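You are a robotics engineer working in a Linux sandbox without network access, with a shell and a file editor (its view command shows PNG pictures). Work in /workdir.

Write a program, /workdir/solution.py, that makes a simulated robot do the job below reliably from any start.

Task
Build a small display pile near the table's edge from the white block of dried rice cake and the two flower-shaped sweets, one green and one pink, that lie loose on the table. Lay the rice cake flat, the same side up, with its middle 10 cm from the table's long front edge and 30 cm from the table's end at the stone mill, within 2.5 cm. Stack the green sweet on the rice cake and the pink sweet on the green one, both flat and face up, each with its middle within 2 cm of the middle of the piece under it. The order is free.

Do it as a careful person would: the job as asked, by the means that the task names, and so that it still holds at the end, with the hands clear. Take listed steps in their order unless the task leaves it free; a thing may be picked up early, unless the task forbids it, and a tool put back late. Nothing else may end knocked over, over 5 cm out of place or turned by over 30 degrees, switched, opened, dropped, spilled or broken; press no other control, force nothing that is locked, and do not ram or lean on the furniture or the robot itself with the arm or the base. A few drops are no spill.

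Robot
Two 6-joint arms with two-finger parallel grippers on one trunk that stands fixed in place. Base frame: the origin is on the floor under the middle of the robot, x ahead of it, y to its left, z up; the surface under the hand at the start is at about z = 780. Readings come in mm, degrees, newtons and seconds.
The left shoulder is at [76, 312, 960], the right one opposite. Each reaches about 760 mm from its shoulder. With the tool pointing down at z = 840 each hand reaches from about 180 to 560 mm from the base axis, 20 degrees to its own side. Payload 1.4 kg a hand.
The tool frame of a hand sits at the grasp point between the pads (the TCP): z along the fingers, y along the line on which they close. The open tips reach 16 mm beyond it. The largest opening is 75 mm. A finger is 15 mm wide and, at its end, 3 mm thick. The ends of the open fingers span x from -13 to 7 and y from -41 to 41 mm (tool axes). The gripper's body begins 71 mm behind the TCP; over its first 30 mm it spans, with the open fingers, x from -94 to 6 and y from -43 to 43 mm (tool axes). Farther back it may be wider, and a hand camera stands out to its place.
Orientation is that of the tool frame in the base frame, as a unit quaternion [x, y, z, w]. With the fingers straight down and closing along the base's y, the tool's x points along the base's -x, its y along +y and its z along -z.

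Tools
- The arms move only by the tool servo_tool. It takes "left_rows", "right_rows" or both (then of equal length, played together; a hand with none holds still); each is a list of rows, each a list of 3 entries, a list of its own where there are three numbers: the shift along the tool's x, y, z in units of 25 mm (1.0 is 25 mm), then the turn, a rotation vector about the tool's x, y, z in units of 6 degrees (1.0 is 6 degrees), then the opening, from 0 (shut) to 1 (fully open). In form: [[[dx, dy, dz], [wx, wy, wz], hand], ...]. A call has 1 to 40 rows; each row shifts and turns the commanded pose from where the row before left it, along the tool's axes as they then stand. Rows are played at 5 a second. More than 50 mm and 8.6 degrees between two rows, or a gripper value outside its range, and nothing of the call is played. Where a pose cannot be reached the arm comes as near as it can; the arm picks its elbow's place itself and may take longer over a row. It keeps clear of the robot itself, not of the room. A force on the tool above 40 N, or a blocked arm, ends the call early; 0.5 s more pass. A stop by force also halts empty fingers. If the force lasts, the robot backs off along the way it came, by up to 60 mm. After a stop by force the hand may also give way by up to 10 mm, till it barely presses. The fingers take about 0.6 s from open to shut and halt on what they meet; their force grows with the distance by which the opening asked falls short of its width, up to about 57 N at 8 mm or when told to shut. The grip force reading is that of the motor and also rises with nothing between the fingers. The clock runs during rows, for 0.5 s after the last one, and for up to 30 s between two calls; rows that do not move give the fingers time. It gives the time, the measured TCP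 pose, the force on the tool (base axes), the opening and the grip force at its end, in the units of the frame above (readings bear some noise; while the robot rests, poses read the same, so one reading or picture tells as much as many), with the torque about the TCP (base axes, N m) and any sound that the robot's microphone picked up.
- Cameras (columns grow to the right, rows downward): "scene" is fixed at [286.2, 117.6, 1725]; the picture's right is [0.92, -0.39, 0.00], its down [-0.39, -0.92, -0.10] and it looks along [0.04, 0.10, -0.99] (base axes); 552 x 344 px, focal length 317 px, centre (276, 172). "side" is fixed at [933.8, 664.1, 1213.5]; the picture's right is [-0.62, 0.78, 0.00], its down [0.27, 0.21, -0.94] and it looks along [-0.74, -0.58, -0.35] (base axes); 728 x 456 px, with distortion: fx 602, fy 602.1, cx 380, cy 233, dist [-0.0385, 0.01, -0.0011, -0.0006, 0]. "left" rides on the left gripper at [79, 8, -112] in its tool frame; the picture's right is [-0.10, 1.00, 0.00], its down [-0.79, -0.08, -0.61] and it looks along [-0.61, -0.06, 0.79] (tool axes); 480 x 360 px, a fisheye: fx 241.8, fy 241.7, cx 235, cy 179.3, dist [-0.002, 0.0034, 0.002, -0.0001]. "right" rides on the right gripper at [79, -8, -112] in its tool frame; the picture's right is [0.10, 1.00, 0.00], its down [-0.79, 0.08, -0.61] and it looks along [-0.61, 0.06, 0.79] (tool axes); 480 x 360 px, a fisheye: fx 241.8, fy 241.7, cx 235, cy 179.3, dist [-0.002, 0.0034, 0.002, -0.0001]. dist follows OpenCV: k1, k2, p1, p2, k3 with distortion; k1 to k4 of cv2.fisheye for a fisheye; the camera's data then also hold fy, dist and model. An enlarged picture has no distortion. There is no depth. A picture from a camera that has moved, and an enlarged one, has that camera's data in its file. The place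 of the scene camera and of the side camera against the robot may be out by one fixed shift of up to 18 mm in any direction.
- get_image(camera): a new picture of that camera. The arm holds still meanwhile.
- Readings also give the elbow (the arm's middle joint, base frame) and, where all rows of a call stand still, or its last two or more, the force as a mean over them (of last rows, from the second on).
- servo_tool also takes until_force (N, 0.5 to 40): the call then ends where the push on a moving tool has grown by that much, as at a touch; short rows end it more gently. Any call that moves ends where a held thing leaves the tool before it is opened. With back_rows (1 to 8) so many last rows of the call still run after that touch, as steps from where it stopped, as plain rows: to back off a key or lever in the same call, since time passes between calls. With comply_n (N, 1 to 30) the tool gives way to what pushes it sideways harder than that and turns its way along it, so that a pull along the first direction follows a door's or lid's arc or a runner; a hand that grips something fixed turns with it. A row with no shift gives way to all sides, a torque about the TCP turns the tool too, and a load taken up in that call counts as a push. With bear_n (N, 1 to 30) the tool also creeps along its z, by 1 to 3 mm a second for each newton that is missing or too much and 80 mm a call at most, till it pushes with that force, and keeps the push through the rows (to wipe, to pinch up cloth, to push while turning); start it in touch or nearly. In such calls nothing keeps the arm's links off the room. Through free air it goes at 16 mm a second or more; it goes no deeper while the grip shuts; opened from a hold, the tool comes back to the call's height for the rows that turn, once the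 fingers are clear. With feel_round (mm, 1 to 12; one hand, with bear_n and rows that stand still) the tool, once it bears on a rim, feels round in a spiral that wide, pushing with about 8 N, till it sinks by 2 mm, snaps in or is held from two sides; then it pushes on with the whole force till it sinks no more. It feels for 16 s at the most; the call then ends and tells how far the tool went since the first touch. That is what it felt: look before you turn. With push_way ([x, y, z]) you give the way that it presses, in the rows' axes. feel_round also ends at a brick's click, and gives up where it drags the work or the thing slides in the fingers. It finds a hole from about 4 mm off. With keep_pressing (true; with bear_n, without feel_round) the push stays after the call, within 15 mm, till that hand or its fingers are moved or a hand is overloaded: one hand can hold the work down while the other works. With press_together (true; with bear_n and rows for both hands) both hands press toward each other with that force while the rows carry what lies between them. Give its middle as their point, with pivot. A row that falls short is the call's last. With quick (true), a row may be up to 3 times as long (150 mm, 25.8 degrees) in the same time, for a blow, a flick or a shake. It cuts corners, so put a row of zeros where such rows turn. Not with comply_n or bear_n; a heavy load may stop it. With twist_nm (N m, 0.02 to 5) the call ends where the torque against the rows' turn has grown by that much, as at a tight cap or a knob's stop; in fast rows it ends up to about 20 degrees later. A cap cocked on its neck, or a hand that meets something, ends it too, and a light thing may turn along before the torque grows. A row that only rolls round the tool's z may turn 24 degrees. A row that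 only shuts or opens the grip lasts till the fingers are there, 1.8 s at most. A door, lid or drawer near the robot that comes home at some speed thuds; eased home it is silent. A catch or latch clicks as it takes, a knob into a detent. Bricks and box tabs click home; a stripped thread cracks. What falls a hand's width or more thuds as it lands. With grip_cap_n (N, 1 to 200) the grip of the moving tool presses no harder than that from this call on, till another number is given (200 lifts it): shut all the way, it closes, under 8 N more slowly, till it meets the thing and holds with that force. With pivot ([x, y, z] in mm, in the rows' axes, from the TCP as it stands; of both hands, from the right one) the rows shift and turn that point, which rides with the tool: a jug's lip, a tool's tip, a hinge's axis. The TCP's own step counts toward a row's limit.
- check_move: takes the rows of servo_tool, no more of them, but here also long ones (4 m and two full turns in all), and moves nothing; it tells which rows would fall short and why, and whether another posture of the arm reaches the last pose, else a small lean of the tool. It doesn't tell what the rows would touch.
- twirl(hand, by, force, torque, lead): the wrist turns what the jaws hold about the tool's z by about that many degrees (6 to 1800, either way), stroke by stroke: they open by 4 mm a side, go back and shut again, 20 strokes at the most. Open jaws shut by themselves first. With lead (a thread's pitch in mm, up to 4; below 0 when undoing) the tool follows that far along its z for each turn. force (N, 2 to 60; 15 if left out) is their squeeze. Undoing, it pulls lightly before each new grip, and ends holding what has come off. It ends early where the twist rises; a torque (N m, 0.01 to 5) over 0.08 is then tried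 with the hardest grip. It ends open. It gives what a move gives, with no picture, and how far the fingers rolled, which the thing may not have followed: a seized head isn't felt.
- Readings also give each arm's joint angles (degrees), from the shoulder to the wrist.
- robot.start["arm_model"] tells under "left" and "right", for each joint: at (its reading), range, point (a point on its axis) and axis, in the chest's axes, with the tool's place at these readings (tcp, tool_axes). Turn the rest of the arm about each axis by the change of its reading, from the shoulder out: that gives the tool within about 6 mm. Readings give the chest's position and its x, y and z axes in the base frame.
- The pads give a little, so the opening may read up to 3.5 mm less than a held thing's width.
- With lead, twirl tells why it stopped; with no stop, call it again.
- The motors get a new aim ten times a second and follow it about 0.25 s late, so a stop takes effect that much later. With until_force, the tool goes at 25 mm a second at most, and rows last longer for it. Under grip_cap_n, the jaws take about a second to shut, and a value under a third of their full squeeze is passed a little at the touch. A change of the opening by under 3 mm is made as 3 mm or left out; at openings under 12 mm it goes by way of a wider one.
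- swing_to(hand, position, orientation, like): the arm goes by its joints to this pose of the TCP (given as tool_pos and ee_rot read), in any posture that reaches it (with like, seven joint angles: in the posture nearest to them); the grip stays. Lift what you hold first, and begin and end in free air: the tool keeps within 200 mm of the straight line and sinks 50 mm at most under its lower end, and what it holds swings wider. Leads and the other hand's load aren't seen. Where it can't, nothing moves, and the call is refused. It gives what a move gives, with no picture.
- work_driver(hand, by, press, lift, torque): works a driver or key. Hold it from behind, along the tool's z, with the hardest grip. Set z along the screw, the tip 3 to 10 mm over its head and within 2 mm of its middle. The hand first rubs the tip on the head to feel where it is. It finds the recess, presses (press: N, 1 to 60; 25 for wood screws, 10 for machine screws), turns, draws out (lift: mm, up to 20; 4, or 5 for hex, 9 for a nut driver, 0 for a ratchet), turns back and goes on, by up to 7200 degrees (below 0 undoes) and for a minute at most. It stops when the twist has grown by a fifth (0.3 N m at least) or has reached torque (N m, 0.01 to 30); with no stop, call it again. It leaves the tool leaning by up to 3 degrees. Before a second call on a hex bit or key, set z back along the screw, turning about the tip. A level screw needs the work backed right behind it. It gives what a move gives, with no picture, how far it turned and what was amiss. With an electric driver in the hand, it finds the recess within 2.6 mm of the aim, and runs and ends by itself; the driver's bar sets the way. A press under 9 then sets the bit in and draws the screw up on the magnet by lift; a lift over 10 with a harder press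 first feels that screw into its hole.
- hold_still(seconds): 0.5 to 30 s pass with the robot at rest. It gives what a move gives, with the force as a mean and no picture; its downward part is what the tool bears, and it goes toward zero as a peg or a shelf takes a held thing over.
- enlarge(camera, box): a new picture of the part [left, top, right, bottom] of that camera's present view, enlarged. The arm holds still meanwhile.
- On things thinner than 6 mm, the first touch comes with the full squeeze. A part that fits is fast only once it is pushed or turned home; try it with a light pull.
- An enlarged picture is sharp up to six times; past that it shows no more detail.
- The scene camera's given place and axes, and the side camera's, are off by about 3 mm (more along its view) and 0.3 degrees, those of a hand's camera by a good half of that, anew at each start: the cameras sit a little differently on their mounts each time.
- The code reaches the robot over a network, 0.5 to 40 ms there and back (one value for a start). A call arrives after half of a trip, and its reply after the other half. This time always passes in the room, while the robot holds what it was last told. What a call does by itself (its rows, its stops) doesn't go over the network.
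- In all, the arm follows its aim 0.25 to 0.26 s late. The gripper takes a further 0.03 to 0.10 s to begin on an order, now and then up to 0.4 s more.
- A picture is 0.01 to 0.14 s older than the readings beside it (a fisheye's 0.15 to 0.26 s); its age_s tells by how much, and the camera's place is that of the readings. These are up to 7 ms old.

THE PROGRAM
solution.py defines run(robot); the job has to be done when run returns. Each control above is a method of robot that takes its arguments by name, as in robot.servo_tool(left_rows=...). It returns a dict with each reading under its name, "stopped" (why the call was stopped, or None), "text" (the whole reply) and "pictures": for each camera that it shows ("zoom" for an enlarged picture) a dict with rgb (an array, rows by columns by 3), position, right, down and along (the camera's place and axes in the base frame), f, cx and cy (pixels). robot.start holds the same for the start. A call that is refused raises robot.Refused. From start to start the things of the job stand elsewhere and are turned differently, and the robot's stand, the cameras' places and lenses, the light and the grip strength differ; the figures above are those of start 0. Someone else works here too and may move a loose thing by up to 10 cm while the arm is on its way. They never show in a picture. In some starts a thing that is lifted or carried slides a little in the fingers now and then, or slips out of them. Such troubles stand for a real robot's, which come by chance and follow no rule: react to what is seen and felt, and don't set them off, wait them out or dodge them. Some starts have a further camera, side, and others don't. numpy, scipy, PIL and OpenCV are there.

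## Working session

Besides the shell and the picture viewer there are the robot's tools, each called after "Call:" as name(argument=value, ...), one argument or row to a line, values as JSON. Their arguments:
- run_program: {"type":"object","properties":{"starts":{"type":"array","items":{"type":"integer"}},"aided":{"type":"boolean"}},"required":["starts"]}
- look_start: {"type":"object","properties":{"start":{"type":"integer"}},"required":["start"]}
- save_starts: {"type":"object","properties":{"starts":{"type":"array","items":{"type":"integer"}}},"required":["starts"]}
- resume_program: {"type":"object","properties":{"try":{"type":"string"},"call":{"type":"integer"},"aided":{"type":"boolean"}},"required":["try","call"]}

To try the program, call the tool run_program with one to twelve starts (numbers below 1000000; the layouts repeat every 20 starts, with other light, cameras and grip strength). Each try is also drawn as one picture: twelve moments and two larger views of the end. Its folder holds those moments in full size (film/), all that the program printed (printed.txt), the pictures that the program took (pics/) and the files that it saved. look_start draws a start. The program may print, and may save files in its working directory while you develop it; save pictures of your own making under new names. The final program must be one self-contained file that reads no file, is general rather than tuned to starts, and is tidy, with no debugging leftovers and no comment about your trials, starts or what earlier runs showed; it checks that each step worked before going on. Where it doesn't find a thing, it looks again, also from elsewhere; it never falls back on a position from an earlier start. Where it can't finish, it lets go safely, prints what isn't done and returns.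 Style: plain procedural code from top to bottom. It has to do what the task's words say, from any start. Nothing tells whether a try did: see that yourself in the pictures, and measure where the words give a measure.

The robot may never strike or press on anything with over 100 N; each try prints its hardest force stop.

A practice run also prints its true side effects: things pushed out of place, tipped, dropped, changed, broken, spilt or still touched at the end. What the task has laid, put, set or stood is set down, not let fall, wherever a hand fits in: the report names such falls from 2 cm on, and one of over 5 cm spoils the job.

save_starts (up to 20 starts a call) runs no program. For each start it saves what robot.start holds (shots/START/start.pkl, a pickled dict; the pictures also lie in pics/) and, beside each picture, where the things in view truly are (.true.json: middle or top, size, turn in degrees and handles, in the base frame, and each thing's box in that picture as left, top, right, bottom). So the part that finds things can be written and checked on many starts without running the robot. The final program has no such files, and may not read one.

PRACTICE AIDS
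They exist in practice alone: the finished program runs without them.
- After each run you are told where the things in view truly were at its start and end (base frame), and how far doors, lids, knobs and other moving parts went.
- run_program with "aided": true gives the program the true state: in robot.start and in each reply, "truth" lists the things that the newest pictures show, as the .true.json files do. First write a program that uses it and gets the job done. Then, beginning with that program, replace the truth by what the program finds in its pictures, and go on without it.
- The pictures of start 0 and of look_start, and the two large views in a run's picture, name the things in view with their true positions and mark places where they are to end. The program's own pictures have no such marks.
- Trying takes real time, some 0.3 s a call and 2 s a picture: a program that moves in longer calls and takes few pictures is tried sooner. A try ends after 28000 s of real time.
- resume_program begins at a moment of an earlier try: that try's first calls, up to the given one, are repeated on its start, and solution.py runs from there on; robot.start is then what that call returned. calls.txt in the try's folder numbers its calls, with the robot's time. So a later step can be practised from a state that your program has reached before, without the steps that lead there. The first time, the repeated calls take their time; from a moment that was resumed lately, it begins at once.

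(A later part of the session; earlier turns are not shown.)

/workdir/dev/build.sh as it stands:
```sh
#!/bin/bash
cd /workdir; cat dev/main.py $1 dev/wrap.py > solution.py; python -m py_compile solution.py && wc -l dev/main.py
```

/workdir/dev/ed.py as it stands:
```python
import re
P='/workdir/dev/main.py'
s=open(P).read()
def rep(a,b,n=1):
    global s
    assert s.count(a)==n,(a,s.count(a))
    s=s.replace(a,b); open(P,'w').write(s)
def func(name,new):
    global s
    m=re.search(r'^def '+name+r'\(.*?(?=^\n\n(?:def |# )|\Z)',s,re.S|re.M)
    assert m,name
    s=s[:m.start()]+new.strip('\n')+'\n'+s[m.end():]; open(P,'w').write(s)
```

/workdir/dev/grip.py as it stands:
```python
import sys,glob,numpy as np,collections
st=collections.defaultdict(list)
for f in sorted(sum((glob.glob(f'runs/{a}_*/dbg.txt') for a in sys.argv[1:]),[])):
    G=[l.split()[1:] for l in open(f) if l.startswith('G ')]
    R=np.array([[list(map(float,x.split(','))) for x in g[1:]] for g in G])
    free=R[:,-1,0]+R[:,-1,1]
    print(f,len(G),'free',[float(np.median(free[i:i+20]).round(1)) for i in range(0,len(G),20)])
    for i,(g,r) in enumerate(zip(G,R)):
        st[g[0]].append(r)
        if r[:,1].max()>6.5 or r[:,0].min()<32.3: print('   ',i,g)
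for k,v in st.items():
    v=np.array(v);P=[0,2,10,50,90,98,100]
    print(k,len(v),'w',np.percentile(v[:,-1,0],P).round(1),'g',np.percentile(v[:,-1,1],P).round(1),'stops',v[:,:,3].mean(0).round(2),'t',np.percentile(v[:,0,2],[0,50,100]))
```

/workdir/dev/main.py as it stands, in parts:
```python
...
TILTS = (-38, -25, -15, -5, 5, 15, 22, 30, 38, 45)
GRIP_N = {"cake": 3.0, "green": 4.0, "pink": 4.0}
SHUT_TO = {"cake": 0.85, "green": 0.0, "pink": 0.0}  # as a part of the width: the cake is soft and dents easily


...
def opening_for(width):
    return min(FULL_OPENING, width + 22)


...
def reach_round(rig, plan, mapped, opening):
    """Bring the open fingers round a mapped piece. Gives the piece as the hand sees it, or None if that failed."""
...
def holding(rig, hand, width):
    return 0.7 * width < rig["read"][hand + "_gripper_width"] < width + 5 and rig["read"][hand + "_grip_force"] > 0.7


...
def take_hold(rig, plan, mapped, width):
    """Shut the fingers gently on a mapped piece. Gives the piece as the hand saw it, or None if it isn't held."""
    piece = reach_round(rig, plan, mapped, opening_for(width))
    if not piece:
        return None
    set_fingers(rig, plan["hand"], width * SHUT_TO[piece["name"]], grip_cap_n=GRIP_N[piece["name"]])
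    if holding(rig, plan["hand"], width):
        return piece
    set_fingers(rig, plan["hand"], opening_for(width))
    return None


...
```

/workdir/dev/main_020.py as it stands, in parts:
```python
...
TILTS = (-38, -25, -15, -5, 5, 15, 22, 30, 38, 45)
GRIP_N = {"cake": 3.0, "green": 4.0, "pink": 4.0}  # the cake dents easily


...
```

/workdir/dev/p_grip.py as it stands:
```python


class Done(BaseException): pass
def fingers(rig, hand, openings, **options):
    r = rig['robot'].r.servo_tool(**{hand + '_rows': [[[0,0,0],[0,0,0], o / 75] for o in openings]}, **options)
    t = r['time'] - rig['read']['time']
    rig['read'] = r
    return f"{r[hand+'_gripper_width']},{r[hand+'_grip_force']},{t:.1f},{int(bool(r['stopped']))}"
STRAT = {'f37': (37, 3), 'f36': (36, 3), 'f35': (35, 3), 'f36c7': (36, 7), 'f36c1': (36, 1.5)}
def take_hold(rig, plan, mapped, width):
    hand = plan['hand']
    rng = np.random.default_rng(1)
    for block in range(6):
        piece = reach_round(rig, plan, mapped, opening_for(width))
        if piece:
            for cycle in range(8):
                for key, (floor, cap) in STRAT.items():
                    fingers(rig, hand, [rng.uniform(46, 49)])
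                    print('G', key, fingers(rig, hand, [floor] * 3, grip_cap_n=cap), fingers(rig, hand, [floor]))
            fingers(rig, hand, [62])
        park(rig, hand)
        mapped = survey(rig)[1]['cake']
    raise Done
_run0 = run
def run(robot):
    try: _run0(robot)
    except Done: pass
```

Call:
run_program(
  starts=[7,101,104,65],
  aided=true,
)

```text
start 7: the program ran to its end; ended at 304 s after 285 calls; force stops 0; side effects: rice cake broken; picture: runs/024_start7/film.png
truly, at the start (base frame, mm): dried rice cake middle [422.0, 169.0, 787.0], turned -13.0 degrees; table front strip top [410.0, 330.0, 780.0], turned -90.0 degrees; pressed sugar sweet middle [483.0, -12.0, 786.0], turned 142.0 degrees; pressed sugar sweet middle [460.0, 49.0, 786.0], turned -28.0 degrees; tin lid middle [630.0, -120.0, 859.0], turned -98.0 degrees; soybean tin middle [630.0, -120.0, 822.0], turned -98.0 degrees; teaspoon middle [565.0, 130.0, 787.0], turned -84.0 degrees; wooden paddle middle [575.0, 332.0, 784.0], turned -86.0 degrees; tin lid middle [655.0, 410.0, 859.0], turned -98.0 degrees; kitchen scale tare button middle [632.0, 510.0, 799.0], slid to -0.0 (shut 0.0, open 2.0); matcha tin middle [655.0, 410.0, 822.0], turned -98.0 degrees
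truly, at the end (base frame, mm): dried rice cake middle [422.0, 169.0, 787.0], turned -13.0 degrees; table front strip top [410.0, 330.0, 780.0], turned -90.0 degrees; pressed sugar sweet middle [483.0, -12.0, 786.0], turned 142.0 degrees; pressed sugar sweet middle [460.0, 49.0, 786.0], turned -28.0 degrees; kitchen scale tare button middle [632.0, 510.0, 799.0], slid to -0.0 (shut 0.0, open 2.0); tin lid middle [655.0, 410.0, 859.0], turned -98.0 degrees; tin lid middle [630.0, -330.0, 859.0], turned -98.0 degrees; wooden paddle middle [575.0, 332.0, 784.0], turned -86.0 degrees; matcha tin middle [655.0, 410.0, 822.0], turned -98.0 degrees; soybean flour tin middle [630.0, -330.0, 822.0], turned -98.0 degrees
truly, parts that move: kitchen scale tare button slides from 0 (shut) to 2 (open) mm: -0 at the start, -0 to -0 on the way, -0 at the end; kitchen timer dial turns from 0 (shut) to 355 (open) degrees: 0 at the start, 0 to 0 on the way, 0 at the end; induction plate heat dial turns from 210 (shut) to 0 (open) degrees: 210 at the start, 210 to 210 on the way, 210 at the end
279 lines;   > find_in green [471.   -4.1 780. ] up[-0. -0.] yaw-2 s0.93 c0.07 d1

start 101: the program ran to its end; ended at 313 s after 272 calls; force stops 0; side effects: rice cake broken; picture: runs/024_start101/film.png
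truly, at the start (base frame, mm): dried rice cake middle [337.0, 60.0, 787.0], turned 106.0 degrees; table front strip top [410.0, 280.0, 780.0], turned -90.0 degrees; pressed sugar sweet middle [474.0, -27.0, 786.0], turned -83.0 degrees; pressed sugar sweet middle [343.0, -20.0, 786.0], turned -137.0 degrees; tin lid middle [630.0, -170.0, 859.0], turned -98.0 degrees; soybean tin middle [630.0, -170.0, 822.0], turned -98.0 degrees; teaspoon middle [565.0, 80.0, 787.0], turned -84.0 degrees; wooden paddle middle [575.0, 282.0, 784.0], turned -86.0 degrees; tin lid middle [630.0, -380.0, 859.0], turned -98.0 degrees; soybean flour tin middle [630.0, -380.0, 822.0], turned -98.0 degrees; kitchen timer dial middle [660.0, 190.0, 828.0], turned to 0.0 degrees (shut 0.0, open 355.0); kitchen timer middle [660.0, 190.0, 797.0], turned -90.0 degrees; tin lid middle [655.0, 360.0, 859.0], turned -98.0 degrees; matcha tin middle [655.0, 360.0, 822.0], turned -98.0 degrees
truly, at the end (base frame, mm): dried rice cake middle [413.0, 49.0, 787.0], turned 100.0 degrees; table front strip top [410.0, 280.0, 780.0], turned -90.0 degrees; pressed sugar sweet middle [474.0, -27.0, 786.0], turned -83.0 degrees; pressed sugar sweet middle [343.0, -20.0, 786.0], turned -137.0 degrees; tin lid middle [630.0, -380.0, 859.0], turned -98.0 degrees; kitchen scale tare button middle [632.0, 460.0, 799.0], slid to -0.0 (shut 0.0, open 2.0); soybean flour tin middle [630.0, -380.0, 822.0], turned -98.0 degrees
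truly, parts that move: kitchen timer dial turns from 0 (shut) to 355 (open) degrees: 0 at the start, 0 to 0 on the way, 0 at the end; kitchen scale tare button slides from 0 (shut) to 2 (open) mm: -0 at the start, -0 to -0 on the way, -0 at the end; induction plate heat dial turns from 210 (shut) to 0 (open) degrees: 210 at the start, 210 to 210 on the way, 210 at the end
260 lines;   > find_in green [476.  -21.8 780. ] up[-0.  0.] yaw61 s0.87 c0.05 d1

start 104: the program ran to its end; ended at 434 s after 342 calls; force stops 0; side effects: rice cake broken; picture: runs/024_start104/film.png
truly, at the start (base frame, mm): dried rice cake middle [360.0, 138.0, 787.0], turned 80.0 degrees; table front strip top [410.0, 280.0, 780.0], turned -90.0 degrees; pressed sugar sweet middle [502.0, -26.0, 786.0], turned 49.0 degrees; pressed sugar sweet middle [386.0, -37.0, 786.0], turned -138.0 degrees; tin lid middle [630.0, -170.0, 859.0], turned -98.0 degrees; soybean tin middle [630.0, -170.0, 822.0], turned -98.0 degrees; teaspoon middle [565.0, 80.0, 787.0], turned -84.0 degrees; wooden paddle middle [575.0, 282.0, 784.0], turned -86.0 degrees; tin lid middle [630.0, -380.0, 859.0], turned -98.0 degrees; soybean flour tin middle [630.0, -380.0, 822.0], turned -98.0 degrees
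truly, at the end (base frame, mm): dried rice cake middle [453.0, 109.0, 787.0], turned 78.0 degrees; table front strip top [410.0, 280.0, 780.0], turned -90.0 degrees; pressed sugar sweet middle [502.0, -26.0, 786.0], turned 49.0 degrees; pressed sugar sweet middle [386.0, -37.0, 786.0], turned -138.0 degrees; tin lid middle [630.0, -380.0, 859.0], turned -98.0 degrees; soybean flour tin middle [630.0, -380.0, 822.0], turned -98.0 degrees; wooden paddle middle [575.0, 282.0, 784.0], turned -86.0 degrees
truly, parts that move: kitchen timer dial turns from 0 (shut) to 355 (open) degrees: 0 at the start, 0 to 0 on the way, 0 at the end; induction plate heat dial turns from 210 (shut) to 0 (open) degrees: 210 at the start, 210 to 210 on the way, 210 at the end
229 lines;   > find_in green [508.6 -30.2 780. ] up[0. 0.] yaw50 s0.91 c0.08 d1

start 65: the program ran to its end; ended at 310 s after 281 calls; force stops 0; side effects: rice cake broken; picture: runs/024_start65/film.png
truly, at the start (base frame, mm): dried rice cake middle [317.0, 81.0, 787.0], turned -128.0 degrees; table front strip top [360.0, 280.0, 780.0], turned -90.0 degrees; pressed sugar sweet middle [418.0, 31.0, 786.0], turned -58.0 degrees; pressed sugar sweet middle [387.0, -108.0, 786.0], turned 152.0 degrees; tin lid middle [580.0, -170.0, 859.0], turned -98.0 degrees; soybean tin middle [580.0, -170.0, 822.0], turned -98.0 degrees; teaspoon middle [515.0, 80.0, 787.0], turned -84.0 degrees; tin lid middle [580.0, -380.0, 859.0], turned -98.0 degrees; wooden paddle middle [525.0, 282.0, 784.0], turned -86.0 degrees; soybean flour tin middle [580.0, -380.0, 822.0], turned -98.0 degrees; kitchen timer dial middle [610.0, 190.0, 828.0], turned to 0.0 degrees (shut 0.0, open 355.0); kitchen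 timer middle [610.0, 190.0, 797.0], turned -90.0 degrees
truly, at the end (base frame, mm): dried rice cake middle [314.0, 85.0, 787.0], turned -127.0 degrees; table front strip top [360.0, 280.0, 780.0], turned -90.0 degrees; pressed sugar sweet middle [418.0, 31.0, 786.0], turned -58.0 degrees; pressed sugar sweet middle [387.0, -108.0, 786.0], turned 152.0 degrees; tin lid middle [580.0, -380.0, 859.0], turned -98.0 degrees; kitchen scale tare button middle [582.0, 460.0, 799.0], slid to -0.0 (shut 0.0, open 2.0); soybean flour tin middle [580.0, -380.0, 822.0], turned -98.0 degrees; tin lid middle [605.0, 360.0, 859.0], turned -98.0 degrees; matcha tin middle [605.0, 360.0, 822.0], turned -98.0 degrees; wooden paddle middle [525.0, 282.0, 784.0], turned -86.0 degrees; kitchen scale middle [665.0, 520.0, 789.0], turned -87.0 degrees
truly, parts that move: kitchen timer dial turns from 0 (shut) to 355 (open) degrees: 0 at the start, 0 to 0 on the way, 0 at the end; kitchen scale tare button slides from 0 (shut) to 2 (open) mm: -0 at the start, -0 to -0 on the way, -0 at the end; induction plate heat dial turns from 210 (shut) to 0 (open) degrees: 210 at the start, 210 to 210 on the way, 210 at the end
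274 lines;   > find_in green [427.4  27.3 780. ] up[-0. -0.] yaw14 s0.90 c0.01 d1
```

```bash
cd /workdir; python dev/grip.py 024
```

```text
runs/024_start101/dbg.txt 40 free [38.0, 36.2]
    11 ['f36', '34.0,3.6,1.5,1', '28.4,11.1,1.3,0']
runs/024_start104/dbg.txt 80 free [36.2, 35.9, 37.4, 36.7]
runs/024_start65/dbg.txt 40 free [38.2, 36.3]
    16 ['f36', '33.8,3.6,1.5,1', '36.4,15.3,1.2,0']
    19 ['f36c1', '28.4,11.4,1.6,1', '35.6,0.6,1.2,0']
runs/024_start7/dbg.txt 40 free [37.6, 36.6]
    7 ['f35', '37.6,1.7,1.7,0', '27.5,12.6,1.2,1']
f37 40 w [35.2 35.3 35.4 36.1 37.6 38.  38.1] g [0.  0.  0.  0.2 2.3 2.5 3. ] stops [0.05 0.  ] t [1.3 1.6 2.4]
f36 40 w [28.4 33.  34.7 36.  36.7 39.3 40.6] g [ 0.   0.   0.   1.   2.5 12.  15.3] stops [0.2  0.05] t [1.5 1.7 5.9]
f35 40 w [27.5 31.9 33.4 34.3 35.  35.7 35.9] g [ 0.   0.1  0.5  1.8  3.9  6.4 12.6] stops [0.22 0.02] t [1.4 1.7 3.8]
f36c7 40 w [34.8 34.9 35.  36.  37.2 37.4 37.4] g [0.  0.  0.  0.2 2.8 3.3 3.6] stops [0.05 0.  ] t [1.3 1.7 2.2]
f36c1 40 w [34.3 34.5 35.3 36.5 41.1 43.3 44.9] g [0.  0.  0.  0.4 1.6 2.  2.2] stops [0.02 0.  ] t [1.4 1.7 5.9]
```

```bash
cd /workdir/dev && python - <<'E'
from ed import *
rep('''GRIP_N = {"cake": 3.0, "green": 4.0, "pink": 4.0}
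SHUT_TO = {"cake": 0.85, "green": 0.0, "pink": 0.0}  # as a part of the width: the cake is soft and dents easily
''','''GRIP_N = {"cake": 3.0, "green": 4.0, "pink": 4.0}  # the cake dents easily
''')
rep('width * SHUT_TO[piece["name"]], grip','0, grip')
rep(''' < width + 5 and rig["read"][hand + "_grip_force"] > 0.7''',' < width + 5')
E
cd /workdir; python - <<'E'
s=open('dev/p_grip.py').read()
s=s.replace("STRAT = {'f37': (37, 3), 'f36': (36, 3), 'f35': (35, 3), 'f36c7': (36, 7), 'f36c1': (36, 1.5)}","STRAT = {'c3r1': (1, 3), 'c3r3': (3, 3), 'c3r15': (15, 3), 'c1r1': (1, 1), 'c1r15': (15, 1)}")
s=s.replace("for key, (floor, cap) in","for key, (rows, cap) in").replace("[floor] * 3","[0] * rows").replace("[floor])","[0])")
s=s.replace("            fingers(rig, hand, [62])","                    if rig['read'][hand + '_gripper_width'] < 30.5: raise Done\n            fingers(rig, hand, [62])")
s=s.replace("        piece = reach_round(rig, plan, mapped, opening_for(width))","        piece = reach_round(rig, plan, mapped, opening_for(width)) or reach_round(rig, plan, mapped, opening_for(width))")
open('dev/p_grip.py','w').write(s)
E
dev/build.sh dev/p_grip.py
```

```text
941 dev/main.py
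```

Call:
run_program(
  starts=[7,103,256,16,106,28],
  aided=true,
)

```text
start 7: the program ran to its end; ended at 1157 s after 859 calls; force stops 0; side effects: none; picture: runs/025_start7/film.png
truly, at the start (base frame, mm): dried rice cake middle [422.0, 169.0, 787.0], turned -13.0 degrees; table front strip top [410.0, 330.0, 780.0], turned -90.0 degrees; pressed sugar sweet middle [483.0, -12.0, 786.0], turned 142.0 degrees; pressed sugar sweet middle [460.0, 49.0, 786.0], turned -28.0 degrees; tin lid middle [630.0, -120.0, 859.0], turned -98.0 degrees; soybean tin middle [630.0, -120.0, 822.0], turned -98.0 degrees; teaspoon middle [565.0, 130.0, 787.0], turned -84.0 degrees; wooden paddle middle [575.0, 332.0, 784.0], turned -86.0 degrees; tin lid middle [655.0, 410.0, 859.0], turned -98.0 degrees; kitchen scale tare button middle [632.0, 510.0, 799.0], slid to -0.0 (shut 0.0, open 2.0); matcha tin middle [655.0, 410.0, 822.0], turned -98.0 degrees
truly, at the end (base frame, mm): dried rice cake middle [431.0, 171.0, 787.0], turned -16.0 degrees; table front strip top [410.0, 330.0, 780.0], turned -90.0 degrees; pressed sugar sweet middle [483.0, -12.0, 786.0], turned 142.0 degrees; pressed sugar sweet middle [460.0, 49.0, 786.0], turned -28.0 degrees; kitchen scale tare button middle [632.0, 510.0, 799.0], slid to -0.0 (shut 0.0, open 2.0); tin lid middle [655.0, 410.0, 859.0], turned -98.0 degrees; tin lid middle [630.0, -330.0, 859.0], turned -98.0 degrees; wooden paddle middle [575.0, 332.0, 784.0], turned -86.0 degrees; matcha tin middle [655.0, 410.0, 822.0], turned -98.0 degrees; soybean flour tin middle [630.0, -330.0, 822.0], turned -98.0 degrees
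truly, parts that move: kitchen scale tare button slides from 0 (shut) to 2 (open) mm: -0 at the start, -0 to -0 on the way, -0 at the end; kitchen timer dial turns from 0 (shut) to 355 (open) degrees: 0 at the start, 0 to 0 on the way, 0 at the end; induction plate heat dial turns from 210 (shut) to 0 (open) degrees: 210 at the start, 210 to 210 on the way, 210 at the end
436 lines;   > find_in green [471.   -4.1 780. ] up[ 0. -0.] yaw-2 s0.93 c0.07 d1

start 103: the program ran to its end; ended at 1204 s after 885 calls; force stops 0; side effects: none; picture: runs/025_start103/film.png
truly, at the start (base frame, mm): dried rice cake middle [521.0, 207.0, 787.0], turned -140.0 degrees; table front strip top [460.0, 380.0, 780.0], turned -90.0 degrees; pressed sugar sweet middle [552.0, 53.0, 786.0], turned -15.0 degrees; pressed sugar sweet middle [340.0, 149.0, 786.0], turned -179.0 degrees; tin lid middle [680.0, -70.0, 859.0], turned -98.0 degrees; soybean tin middle [680.0, -70.0, 822.0], turned -98.0 degrees; teaspoon middle [615.0, 180.0, 787.0], turned -84.0 degrees; tin lid middle [680.0, -280.0, 859.0], turned -98.0 degrees; soybean flour tin middle [680.0, -280.0, 822.0], turned -98.0 degrees
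truly, at the end (base frame, mm): dried rice cake middle [519.0, 210.0, 787.0], turned -142.0 degrees; table front strip top [460.0, 380.0, 780.0], turned -90.0 degrees; pressed sugar sweet middle [552.0, 53.0, 786.0], turned -15.0 degrees; pressed sugar sweet middle [340.0, 149.0, 786.0], turned -179.0 degrees; wooden paddle middle [625.0, 382.0, 784.0], turned -86.0 degrees
truly, parts that move: kitchen timer dial turns from 0 (shut) to 355 (open) degrees: 0 at the start, 0 to 0 on the way, 0 at the end; induction plate heat dial turns from 210 (shut) to 0 (open) degrees: 210 at the start, 210 to 210 on the way, 210 at the end
475 lines;   > find_in green [558.9  61.9 780. ] up[-0.  0.] yaw56 s0.90 c0.08 d1

start 256: the program ran to its end; ended at 451 s after 339 calls; force stops 0; side effects: rice cake broken; rice cake is still touched; picture: runs/025_start256/film.png
truly, at the start (base frame, mm): dried rice cake middle [403.0, 211.0, 787.0], turned 133.0 degrees; table front strip top [460.0, 330.0, 780.0], turned -90.0 degrees; pressed sugar sweet middle [472.0, 80.0, 786.0], turned 56.0 degrees; pressed sugar sweet middle [415.0, 99.0, 786.0], turned -119.0 degrees; teaspoon middle [615.0, 130.0, 787.0], turned -84.0 degrees; wooden paddle middle [625.0, 332.0, 784.0], turned -86.0 degrees; tin lid middle [680.0, -120.0, 859.0], turned -98.0 degrees; soybean tin middle [680.0, -120.0, 822.0], turned -98.0 degrees; kitchen timer dial middle [710.0, 240.0, 828.0], turned to 0.0 degrees (shut 0.0, open 355.0)
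truly, at the end (base frame, mm): dried rice cake middle [411.0, 195.0, 788.0], turned 132.0 degrees; table front strip top [460.0, 330.0, 780.0], turned -90.0 degrees; pressed sugar sweet middle [472.0, 80.0, 786.0], turned 56.0 degrees; pressed sugar sweet middle [415.0, 99.0, 786.0], turned -119.0 degrees; teaspoon middle [615.0, 130.0, 787.0], turned -84.0 degrees; wooden paddle middle [625.0, 332.0, 784.0], turned -86.0 degrees; kitchen timer middle [710.0, 240.0, 797.0], turned -90.0 degrees; kitchen timer dial middle [710.0, 240.0, 828.0], turned to 0.0 degrees (shut 0.0, open 355.0); soybean tin middle [680.0, -120.0, 822.0], turned -98.0 degrees; tin lid middle [680.0, -120.0, 859.0], turned -98.0 degrees
truly, parts that move: kitchen timer dial turns from 0 (shut) to 355 (open) degrees: 0 at the start, 0 to 0 on the way, 0 at the end; kitchen scale tare button slides from 0 (shut) to 2 (open) mm: -0 at the start, -0 to -0 on the way, -0 at the end; induction plate heat dial turns from 210 (shut) to 0 (open) degrees: 210 at the start, 210 to 210 on the way, 210 at the end
202 lines; G c3r15 24.5,6.0,4.8,0 25.2,6.7,0.8,0

start 16: the program ran to its end; ended at 551 s after 409 calls; force stops 0; side effects: rice cake broken; rice cake is still touched; picture: runs/025_start16/film.png
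truly, at the start (base frame, mm): dried rice cake middle [403.0, 211.0, 787.0], turned 133.0 degrees; table front strip top [460.0, 330.0, 780.0], turned -90.0 degrees; pressed sugar sweet middle [472.0, 80.0, 786.0], turned 56.0 degrees; pressed sugar sweet middle [415.0, 99.0, 786.0], turned -119.0 degrees; teaspoon middle [615.0, 130.0, 787.0], turned -84.0 degrees; wooden paddle middle [625.0, 332.0, 784.0], turned -86.0 degrees; tin lid middle [680.0, -120.0, 859.0], turned -98.0 degrees; soybean tin middle [680.0, -120.0, 822.0], turned -98.0 degrees; kitchen timer dial middle [710.0, 240.0, 828.0], turned to 0.0 degrees (shut 0.0, open 355.0); kitchen timer middle [710.0, 240.0, 797.0], turned -90.0 degrees; tin lid middle [680.0, -330.0, 859.0], turned -98.0 degrees; tin lid middle [705.0, 410.0, 859.0], turned -98.0 degrees; soybean flour tin middle [680.0, -330.0, 822.0], turned -98.0 degrees; matcha tin middle [705.0, 410.0, 822.0], turned -98.0 degrees
truly, at the end (base frame, mm): dried rice cake middle [412.0, 211.0, 787.0], turned 132.0 degrees; table front strip top [460.0, 330.0, 780.0], turned -90.0 degrees; pressed sugar sweet middle [472.0, 80.0, 786.0], turned 56.0 degrees; pressed sugar sweet middle [415.0, 99.0, 786.0], turned -119.0 degrees; teaspoon middle [615.0, 130.0, 787.0], turned -84.0 degrees; wooden paddle middle [625.0, 332.0, 784.0], turned -86.0 degrees; kitchen timer middle [710.0, 240.0, 797.0], turned -90.0 degrees; soybean tin middle [680.0, -120.0, 822.0], turned -98.0 degrees; tin lid middle [680.0, -120.0, 859.0], turned -98.0 degrees
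truly, parts that move: kitchen timer dial turns from 0 (shut) to 355 (open) degrees: 0 at the start, 0 to 0 on the way, 0 at the end
210 lines; G c1r15 27.3,6.6,4.8,0 27.5,5.9,0.7,0

start 106: the program ran to its end; ended at 264 s after 217 calls; force stops 4, the hardest at 44 N; side effects: rice cake broken; picture: runs/025_start106/film.png
truly, at the start (base frame, mm): dried rice cake middle [369.0, 133.0, 787.0], turned 164.0 degrees; table front strip top [360.0, 330.0, 780.0], turned -90.0 degrees; pressed sugar sweet middle [440.0, 2.0, 786.0], turned -163.0 degrees; pressed sugar sweet middle [320.0, -49.0, 786.0], turned -178.0 degrees; teaspoon middle [515.0, 130.0, 787.0], turned -84.0 degrees; tin lid middle [580.0, -120.0, 859.0], turned -98.0 degrees; wooden paddle middle [525.0, 332.0, 784.0], turned -86.0 degrees; kitchen timer dial middle [610.0, 240.0, 828.0], turned to 0.0 degrees (shut 0.0, open 355.0); soybean tin middle [580.0, -120.0, 822.0], turned -98.0 degrees; kitchen timer middle [610.0, 240.0, 797.0], turned -90.0 degrees; tin lid middle [580.0, -330.0, 859.0], turned -98.0 degrees; soybean flour tin middle [580.0, -330.0, 822.0], turned -98.0 degrees; induction plate heat dial middle [689.0, 90.0, 817.0], turned to 210.0 degrees (shut 210.0, open 0.0); tin lid middle [605.0, 410.0, 859.0], turned -98.0 degrees; matcha tin middle [605.0, 410.0, 822.0], turned -98.0 degrees
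truly, at the end (base frame, mm): dried rice cake middle [359.0, 172.0, 784.0], turned -178.0 degrees; table front strip top [360.0, 330.0, 780.0], turned -90.0 degrees; pressed sugar sweet middle [440.0, 2.0, 786.0], turned -163.0 degrees; pressed sugar sweet middle [306.0, 6.0, 786.0], turned -150.0 degrees; kitchen scale tare button middle [582.0, 510.0, 799.0], slid to -0.0 (shut 0.0, open 2.0); tin lid middle [605.0, 410.0, 859.0], turned -98.0 degrees; tin lid middle [580.0, -330.0, 859.0], turned -98.0 degrees; wooden paddle middle [525.0, 332.0, 784.0], turned -86.0 degrees; matcha tin middle [605.0, 410.0, 822.0], turned -98.0 degrees; soybean flour tin middle [580.0, -330.0, 822.0], turned -98.0 degrees; kitchen scale middle [665.0, 570.0, 789.0], turned -87.0 degrees
truly, parts that move: kitchen timer dial turns from 0 (shut) to 355 (open) degrees: 0 at the start, 0 to 0 on the way, 0 at the end; induction plate heat dial turns from 210 (shut) to 0 (open) degrees: 210 at the start, 210 to 210 on the way, 210 at the end; kitchen scale tare button slides from 0 (shut) to 2 (open) mm: -0 at the start, -0 to -0 on the way, -0 at the end
321 lines;   > find_in green [445.    6.8 780. ] up[-0.  0.] yaw53 s0.90 c0.06 d1

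start 28: the program ran to its end; ended at 97 s after 75 calls; force stops 0; side effects: rice cake broken; rice cake is still touched; picture: runs/025_start28/film.png
truly, at the start (base frame, mm): dried rice cake middle [293.0, 203.0, 787.0], turned -71.0 degrees; table front strip top [360.0, 380.0, 780.0], turned -90.0 degrees; pressed sugar sweet middle [427.0, 69.0, 786.0], turned 169.0 degrees; pressed sugar sweet middle [279.0, 2.0, 786.0], turned -119.0 degrees; teaspoon middle [515.0, 180.0, 787.0], turned -84.0 degrees; tin lid middle [580.0, -70.0, 859.0], turned -98.0 degrees; wooden paddle middle [525.0, 382.0, 784.0], turned -86.0 degrees; kitchen timer dial middle [610.0, 290.0, 828.0], turned to 0.0 degrees (shut 0.0, open 355.0); soybean tin middle [580.0, -70.0, 822.0], turned -98.0 degrees; kitchen timer middle [610.0, 290.0, 797.0], turned -90.0 degrees; tin lid middle [580.0, -280.0, 859.0], turned -98.0 degrees; soybean flour tin middle [580.0, -280.0, 822.0], turned -98.0 degrees; induction plate heat dial middle [689.0, 140.0, 817.0], turned to 210.0 degrees (shut 210.0, open 0.0); tin lid middle [605.0, 460.0, 859.0], turned -98.0 degrees; matcha tin middle [605.0, 460.0, 822.0], turned -98.0 degrees; small dish middle [708.0, -180.0, 792.0], turned -90.0 degrees
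truly, at the end (base frame, mm): dried rice cake middle [291.0, 202.0, 787.0], turned -72.0 degrees; table front strip top [360.0, 380.0, 780.0], turned -90.0 degrees; pressed sugar sweet middle [427.0, 69.0, 786.0], turned 169.0 degrees; pressed sugar sweet middle [279.0, 2.0, 786.0], turned -119.0 degrees; teaspoon middle [515.0, 180.0, 787.0], turned -84.0 degrees; wooden paddle middle [525.0, 382.0, 784.0], turned -86.0 degrees; kitchen timer middle [610.0, 290.0, 797.0], turned -90.0 degrees; kitchen timer dial middle [610.0, 290.0, 828.0], turned to 0.0 degrees (shut 0.0, open 355.0); soybean tin middle [580.0, -70.0, 822.0], turned -98.0 degrees; tin lid middle [580.0, -280.0, 859.0], turned -98.0 degrees; induction plate heat dial middle [689.0, 140.0, 817.0], turned to 210.0 degrees (shut 210.0, open 0.0); tin lid middle [580.0, -70.0, 859.0], turned -98.0 degrees; matcha tin middle [605.0, 460.0, 822.0], turned -98.0 degrees; tin lid middle [605.0, 460.0, 859.0], turned -98.0 degrees; soybean flour tin middle [580.0, -280.0, 822.0], turned -98.0 degrees
truly, parts that move: kitchen timer dial turns from 0 (shut) to 355 (open) degrees: 0 at the start, 0 to 0 on the way, 0 at the end; induction plate heat dial turns from 210 (shut) to 0 (open) degrees: 210 at the start, 210 to 210 on the way, 210 at the end; kitchen scale tare button slides from 0 (shut) to 2 (open) mm: -0 at the start, -0 to -0 on the way, -0 at the end
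49 lines; G c1r1 32.6,8.8,1.8,0 28.5,1.1,1.3,0
```

```bash
cd /workdir; python dev/grip.py 025
```

```text
runs/025_start103/dbg.txt 240 free [38.2, 38.5, 38.1, 37.5, 36.6, 36.6, 36.7, 36.8, 36.9, 37.2, 36.5, 36.6]
    10 ['c3r1', '34.5,7.3,1.3,0', '33.9,4.3,0.7,0']
    25 ['c3r1', '35.0,10.1,1.3,0', '33.9,3.9,0.8,0']
    35 ['c3r1', '34.5,7.1,1.3,0', '33.9,4.4,0.7,0']
    62 ['c3r15', '31.2,6.2,4.0,0', '31.2,6.3,0.7,0']
    65 ['c3r1', '33.2,7.1,1.4,0', '32.6,4.3,0.7,0']
    81 ['c3r3', '32.3,5.6,1.8,0', '32.1,4.5,0.7,0']
    83 ['c1r1', '34.8,6.6,1.4,0', '34.1,2.7,0.7,0']
    92 ['c3r15', '31.9,5.1,4.1,0', '31.9,5.3,0.8,0']
    100 ['c3r1', '35.2,1.7,1.3,0', '32.1,4.5,0.8,0']
    106 ['c3r3', '32.1,5.7,1.8,0', '31.9,5.0,0.7,0']
    109 ['c1r15', '31.9,5.0,4.1,0', '31.9,4.8,0.8,0']
    110 ['c3r1', '33.0,11.7,1.5,0', '31.7,5.7,0.7,0']
    111 ['c3r3', '31.9,5.0,1.9,0', '31.9,4.8,0.7,0']
    123 ['c1r1', '35.2,7.5,1.3,0', '34.1,2.0,0.8,0']
    126 ['c3r3', '32.3,5.7,1.7,0', '31.9,4.9,0.8,0']
    130 ['c3r1', '35.4,1.8,1.1,0', '32.1,4.4,0.7,0']
    136 ['c3r3', '32.1,4.1,2.0,0', '32.1,4.2,0.7,0']
    150 ['c3r1', '32.6,9.6,1.7,0', '31.7,5.5,0.8,0']
    152 ['c3r15', '31.9,5.0,4.4,0', '31.9,4.9,0.7,0']
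    166 ['c3r3', '31.9,5.5,2.2,0', '31.9,5.0,0.7,0']
    172 ['c3r15', '32.1,4.3,4.1,0', '32.1,4.5,0.7,0']
    181 ['c3r3', '32.1,6.0,1.7,0', '31.9,4.7,0.8,0']
    185 ['c3r1', '35.4,1.2,1.1,0', '32.1,4.2,0.7,0']
    195 ['c3r1', '33.0,10.0,1.5,0', '32.1,5.2,0.8,0']
    197 ['c3r15', '32.1,4.6,4.2,0', '32.1,3.9,0.7,0']
    206 ['c3r3', '30.8,6.4,2.5,0', '30.8,6.9,0.7,0']
    212 ['c3r15', '31.9,4.8,4.4,0', '31.9,4.6,0.7,0']
    215 ['c3r1', '31.7,4.4,2.1,0', '31.7,5.4,0.7,0']
    221 ['c3r3', '31.7,4.7,2.7,0', '31.7,4.8,0.7,0']
    225 ['c3r1', '32.3,4.7,1.5,0', '32.1,4.5,0.8,0']
    226 ['c3r3', '30.6,6.8,2.4,0', '30.6,6.5,0.7,0']
    230 ['c3r1', '34.8,2.4,1.6,0', '31.7,4.7,1.2,0']
    231 ['c3r3', '31.9,4.1,1.9,0', '31.9,3.9,0.7,0']
    232 ['c3r15', '31.9,3.8,4.3,0', '31.9,4.1,0.7,0']
    235 ['c3r1', '32.1,4.7,1.5,0', '32.1,4.5,0.7,0']
    236 ['c3r3', '32.1,3.7,1.9,0', '32.1,3.6,0.8,0']Traceback (most recent call last):
  File "/workdir/dev/grip.py", line 6, in <module>
    free=R[:,-1,0]+R[:,-1,1]
         ~^^^^^^^^
IndexError: too many indices for array: array is 1-dimensional, but 3 were indexed
```

```bash
cd /workdir; python - <<'E'
s=open('dev/p_grip.py').read()
import re
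s=re.sub(r"STRAT = .*","STRAT = {'c3': (4, 3), 'c2': (4, 2), 'c1.5': (4, 1.5)}",s)
s=s.replace("range(8)","range(14)").replace("rng.uniform(46, 49)","rng.uniform(67, 70)").replace("[62]","[75]").replace("                    if rig['read'][hand + '_gripper_width'] < 30.5: raise Done\n","")
s+='''
_gw = grip_width
_pc = plan_carry
def plan_carry(*a):
    global grip_width
    grip_width = lambda p, ax: 100 - _gw(p, ax)
    out = _pc(*a)
    grip_width = _gw
    return out
'''
open('dev/p_grip.py','w').write(s)
s=open('dev/grip.py').read()
s=s.replace("free=R[:,-1,0]+R[:,-1,1]","if not len(R): continue\n    free=R[:,-1,0]+R[:,-1,1]*1.7").replace("r[:,0].min()<32.3","r[:,0].min()<48.5")
open('dev/grip.py','w').write(s)
E
dev/build.sh dev/p_grip.py
```

```text
941 dev/main.py
```

Call:
run_program(
  starts=[7,103,256,16,104,28],
  aided=true,
)

```text
start 7: the program ran to its end; ended at 1403 s after 887 calls; force stops 0; side effects: none; picture: runs/026_start7/film.png
truly, at the start (base frame, mm): dried rice cake middle [422.0, 169.0, 787.0], turned -13.0 degrees; table front strip top [410.0, 330.0, 780.0], turned -90.0 degrees; pressed sugar sweet middle [483.0, -12.0, 786.0], turned 142.0 degrees; pressed sugar sweet middle [460.0, 49.0, 786.0], turned -28.0 degrees; tin lid middle [630.0, -120.0, 859.0], turned -98.0 degrees; soybean tin middle [630.0, -120.0, 822.0], turned -98.0 degrees; teaspoon middle [565.0, 130.0, 787.0], turned -84.0 degrees; wooden paddle middle [575.0, 332.0, 784.0], turned -86.0 degrees; tin lid middle [655.0, 410.0, 859.0], turned -98.0 degrees; kitchen scale tare button middle [632.0, 510.0, 799.0], slid to -0.0 (shut 0.0, open 2.0); matcha tin middle [655.0, 410.0, 822.0], turned -98.0 degrees
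truly, at the end (base frame, mm): dried rice cake middle [433.0, 160.0, 787.0], turned -15.0 degrees; table front strip top [410.0, 330.0, 780.0], turned -90.0 degrees; pressed sugar sweet middle [483.0, -12.0, 786.0], turned 142.0 degrees; pressed sugar sweet middle [460.0, 49.0, 786.0], turned -28.0 degrees; kitchen scale tare button middle [632.0, 510.0, 799.0], slid to -0.0 (shut 0.0, open 2.0); tin lid middle [655.0, 410.0, 859.0], turned -98.0 degrees; tin lid middle [630.0, -330.0, 859.0], turned -98.0 degrees; wooden paddle middle [575.0, 332.0, 784.0], turned -86.0 degrees; matcha tin middle [655.0, 410.0, 822.0], turned -98.0 degrees; soybean flour tin middle [630.0, -330.0, 822.0], turned -98.0 degrees
truly, parts that move: kitchen scale tare button slides from 0 (shut) to 2 (open) mm: -0 at the start, -0 to -0 on the way, -0 at the end; kitchen timer dial turns from 0 (shut) to 355 (open) degrees: 0 at the start, 0 to 0 on the way, 0 at the end; induction plate heat dial turns from 210 (shut) to 0 (open) degrees: 210 at the start, 210 to 210 on the way, 210 at the end
439 lines;   > find_in green [471.   -4.1 780. ] up[ 0. -0.] yaw-2 s0.94 c0.07 d1

start 103: the program ran to its end; ended at 915 s after 771 calls; force stops 0; side effects: none; picture: runs/026_start103/film.png
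truly, at the start (base frame, mm): dried rice cake middle [521.0, 207.0, 787.0], turned -140.0 degrees; table front strip top [460.0, 380.0, 780.0], turned -90.0 degrees; pressed sugar sweet middle [552.0, 53.0, 786.0], turned -15.0 degrees; pressed sugar sweet middle [340.0, 149.0, 786.0], turned -179.0 degrees; tin lid middle [680.0, -70.0, 859.0], turned -98.0 degrees; soybean tin middle [680.0, -70.0, 822.0], turned -98.0 degrees; teaspoon middle [615.0, 180.0, 787.0], turned -84.0 degrees; tin lid middle [680.0, -280.0, 859.0], turned -98.0 degrees; soybean flour tin middle [680.0, -280.0, 822.0], turned -98.0 degrees
truly, at the end (base frame, mm): dried rice cake middle [384.0, 228.0, 787.0], turned -143.0 degrees; table front strip top [460.0, 380.0, 780.0], turned -90.0 degrees; pressed sugar sweet middle [552.0, 53.0, 786.0], turned -15.0 degrees; pressed sugar sweet middle [340.0, 149.0, 786.0], turned -179.0 degrees; wooden paddle middle [625.0, 382.0, 784.0], turned -86.0 degrees
truly, parts that move: kitchen timer dial turns from 0 (shut) to 355 (open) degrees: 0 at the start, 0 to 0 on the way, 0 at the end; induction plate heat dial turns from 210 (shut) to 0 (open) degrees: 210 at the start, 210 to 210 on the way, 210 at the end; kitchen scale tare button slides from 0 (shut) to 2 (open) mm: -0 at the start, -0 to -0 on the way, -0 at the end
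416 lines;   > find_in green [558.9  61.9 780. ] up[-0.  0.] yaw56 s0.90 c0.08 d1

start 256: the program ran to its end; ended at 925 s after 771 calls; force stops 0; side effects: none; picture: runs/026_start256/film.png
truly, at the start (base frame, mm): dried rice cake middle [403.0, 211.0, 787.0], turned 133.0 degrees; table front strip top [460.0, 330.0, 780.0], turned -90.0 degrees; pressed sugar sweet middle [472.0, 80.0, 786.0], turned 56.0 degrees; pressed sugar sweet middle [415.0, 99.0, 786.0], turned -119.0 degrees; teaspoon middle [615.0, 130.0, 787.0], turned -84.0 degrees; wooden paddle middle [625.0, 332.0, 784.0], turned -86.0 degrees; tin lid middle [680.0, -120.0, 859.0], turned -98.0 degrees; soybean tin middle [680.0, -120.0, 822.0], turned -98.0 degrees; kitchen timer dial middle [710.0, 240.0, 828.0], turned to 0.0 degrees (shut 0.0, open 355.0)
truly, at the end (base frame, mm): dried rice cake middle [379.0, 160.0, 787.0], turned 131.0 degrees; table front strip top [460.0, 330.0, 780.0], turned -90.0 degrees; pressed sugar sweet middle [472.0, 80.0, 786.0], turned 56.0 degrees; pressed sugar sweet middle [415.0, 99.0, 786.0], turned -119.0 degrees
truly, parts that move: kitchen timer dial turns from 0 (shut) to 355 (open) degrees: 0 at the start, 0 to 0 on the way, 0 at the end; kitchen scale tare button slides from 0 (shut) to 2 (open) mm: -0 at the start, -0 to -0 on the way, -0 at the end; induction plate heat dial turns from 210 (shut) to 0 (open) degrees: 210 at the start, 210 to 210 on the way, 210 at the end
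416 lines;   > find_in green [473.7  67.7 780. ] up[-0. -0.] yaw56 s0.91 c0.07 d1

start 16: the program ran to its end; ended at 688 s after 468 calls; force stops 0; side effects: rice cake broken; picture: runs/026_start16/film.png
truly, at the start (base frame, mm): dried rice cake middle [403.0, 211.0, 787.0], turned 133.0 degrees; table front strip top [460.0, 330.0, 780.0], turned -90.0 degrees; pressed sugar sweet middle [472.0, 80.0, 786.0], turned 56.0 degrees; pressed sugar sweet middle [415.0, 99.0, 786.0], turned -119.0 degrees; teaspoon middle [615.0, 130.0, 787.0], turned -84.0 degrees; wooden paddle middle [625.0, 332.0, 784.0], turned -86.0 degrees; tin lid middle [680.0, -120.0, 859.0], turned -98.0 degrees; soybean tin middle [680.0, -120.0, 822.0], turned -98.0 degrees; kitchen timer dial middle [710.0, 240.0, 828.0], turned to 0.0 degrees (shut 0.0, open 355.0); kitchen timer middle [710.0, 240.0, 797.0], turned -90.0 degrees; tin lid middle [680.0, -330.0, 859.0], turned -98.0 degrees; tin lid middle [705.0, 410.0, 859.0], turned -98.0 degrees; soybean flour tin middle [680.0, -330.0, 822.0], turned -98.0 degrees; matcha tin middle [705.0, 410.0, 822.0], turned -98.0 degrees
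truly, at the end (base frame, mm): dried rice cake middle [480.0, 187.0, 787.0], turned 139.0 degrees; table front strip top [460.0, 330.0, 780.0], turned -90.0 degrees; pressed sugar sweet middle [472.0, 80.0, 786.0], turned 56.0 degrees; pressed sugar sweet middle [415.0, 99.0, 786.0], turned -119.0 degrees
truly, parts that move: kitchen timer dial turns from 0 (shut) to 355 (open) degrees: 0 at the start, 0 to 0 on the way, 0 at the end
402 lines;   > find_in green [469.  71. 780.] up[0. 0.] yaw56 s0.85 c0.08 d1

start 104: the program ran to its end; ended at 1432 s after 884 calls; force stops 0; side effects: none; picture: runs/026_start104/film.png
truly, at the start (base frame, mm): dried rice cake middle [360.0, 138.0, 787.0], turned 80.0 degrees; table front strip top [410.0, 280.0, 780.0], turned -90.0 degrees; pressed sugar sweet middle [502.0, -26.0, 786.0], turned 49.0 degrees; pressed sugar sweet middle [386.0, -37.0, 786.0], turned -138.0 degrees; tin lid middle [630.0, -170.0, 859.0], turned -98.0 degrees; soybean tin middle [630.0, -170.0, 822.0], turned -98.0 degrees; teaspoon middle [565.0, 80.0, 787.0], turned -84.0 degrees; wooden paddle middle [575.0, 282.0, 784.0], turned -86.0 degrees; tin lid middle [630.0, -380.0, 859.0], turned -98.0 degrees; soybean flour tin middle [630.0, -380.0, 822.0], turned -98.0 degrees
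truly, at the end (base frame, mm): dried rice cake middle [345.0, 173.0, 787.0], turned 85.0 degrees; table front strip top [410.0, 280.0, 780.0], turned -90.0 degrees; pressed sugar sweet middle [502.0, -26.0, 786.0], turned 49.0 degrees; pressed sugar sweet middle [386.0, -37.0, 786.0], turned -138.0 degrees; tin lid middle [630.0, -380.0, 859.0], turned -98.0 degrees; soybean flour tin middle [630.0, -380.0, 822.0], turned -98.0 degrees; wooden paddle middle [575.0, 282.0, 784.0], turned -86.0 degrees
truly, parts that move: kitchen timer dial turns from 0 (shut) to 355 (open) degrees: 0 at the start, 0 to 0 on the way, 0 at the end; induction plate heat dial turns from 210 (shut) to 0 (open) degrees: 210 at the start, 210 to 210 on the way, 210 at the end
433 lines;   > find_in green [508.6 -30.2 780. ] up[0. 0.] yaw50 s0.91 c0.08 d1

start 28: the program ran to its end; ended at 598 s after 479 calls; force stops 0; side effects: none; picture: runs/026_start28/film.png
truly, at the start (base frame, mm): dried rice cake middle [293.0, 203.0, 787.0], turned -71.0 degrees; table front strip top [360.0, 380.0, 780.0], turned -90.0 degrees; pressed sugar sweet middle [427.0, 69.0, 786.0], turned 169.0 degrees; pressed sugar sweet middle [279.0, 2.0, 786.0], turned -119.0 degrees; teaspoon middle [515.0, 180.0, 787.0], turned -84.0 degrees; tin lid middle [580.0, -70.0, 859.0], turned -98.0 degrees; wooden paddle middle [525.0, 382.0, 784.0], turned -86.0 degrees; kitchen timer dial middle [610.0, 290.0, 828.0], turned to 0.0 degrees (shut 0.0, open 355.0); soybean tin middle [580.0, -70.0, 822.0], turned -98.0 degrees; kitchen timer middle [610.0, 290.0, 797.0], turned -90.0 degrees; tin lid middle [580.0, -280.0, 859.0], turned -98.0 degrees; soybean flour tin middle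 [580.0, -280.0, 822.0], turned -98.0 degrees; induction plate heat dial middle [689.0, 140.0, 817.0], turned to 210.0 degrees (shut 210.0, open 0.0); tin lid middle [605.0, 460.0, 859.0], turned -98.0 degrees; matcha tin middle [605.0, 460.0, 822.0], turned -98.0 degrees; small dish middle [708.0, -180.0, 792.0], turned -90.0 degrees
truly, at the end (base frame, mm): dried rice cake middle [244.0, 206.0, 787.0], turned -52.0 degrees; table front strip top [360.0, 380.0, 780.0], turned -90.0 degrees; pressed sugar sweet middle [427.0, 69.0, 786.0], turned 169.0 degrees; pressed sugar sweet middle [279.0, 2.0, 786.0], turned -119.0 degrees; tin lid middle [605.0, 460.0, 859.0], turned -98.0 degrees; kitchen scale tare button middle [582.0, 560.0, 799.0], slid to -0.0 (shut 0.0, open 2.0); wooden paddle middle [525.0, 382.0, 784.0], turned -86.0 degrees; matcha tin middle [605.0, 460.0, 822.0], turned -98.0 degrees; tin lid middle [580.0, -280.0, 859.0], turned -98.0 degrees; soybean flour tin middle [580.0, -280.0, 822.0], turned -98.0 degrees
truly, parts that move: kitchen timer dial turns from 0 (shut) to 355 (open) degrees: 0 at the start, 0 to 0 on the way, 0 at the end; induction plate heat dial turns from 210 (shut) to 0 (open) degrees: 210 at the start, 210 to 210 on the way, 210 at the end; kitchen scale tare button slides from 0 (shut) to 2 (open) mm: -0 at the start, -0 to -0 on the way, -0 at the end
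276 lines;   > find_in green [422.2  52.3 780. ] up[-0.  0.] yaw25 s0.90 c0.05 d1
```

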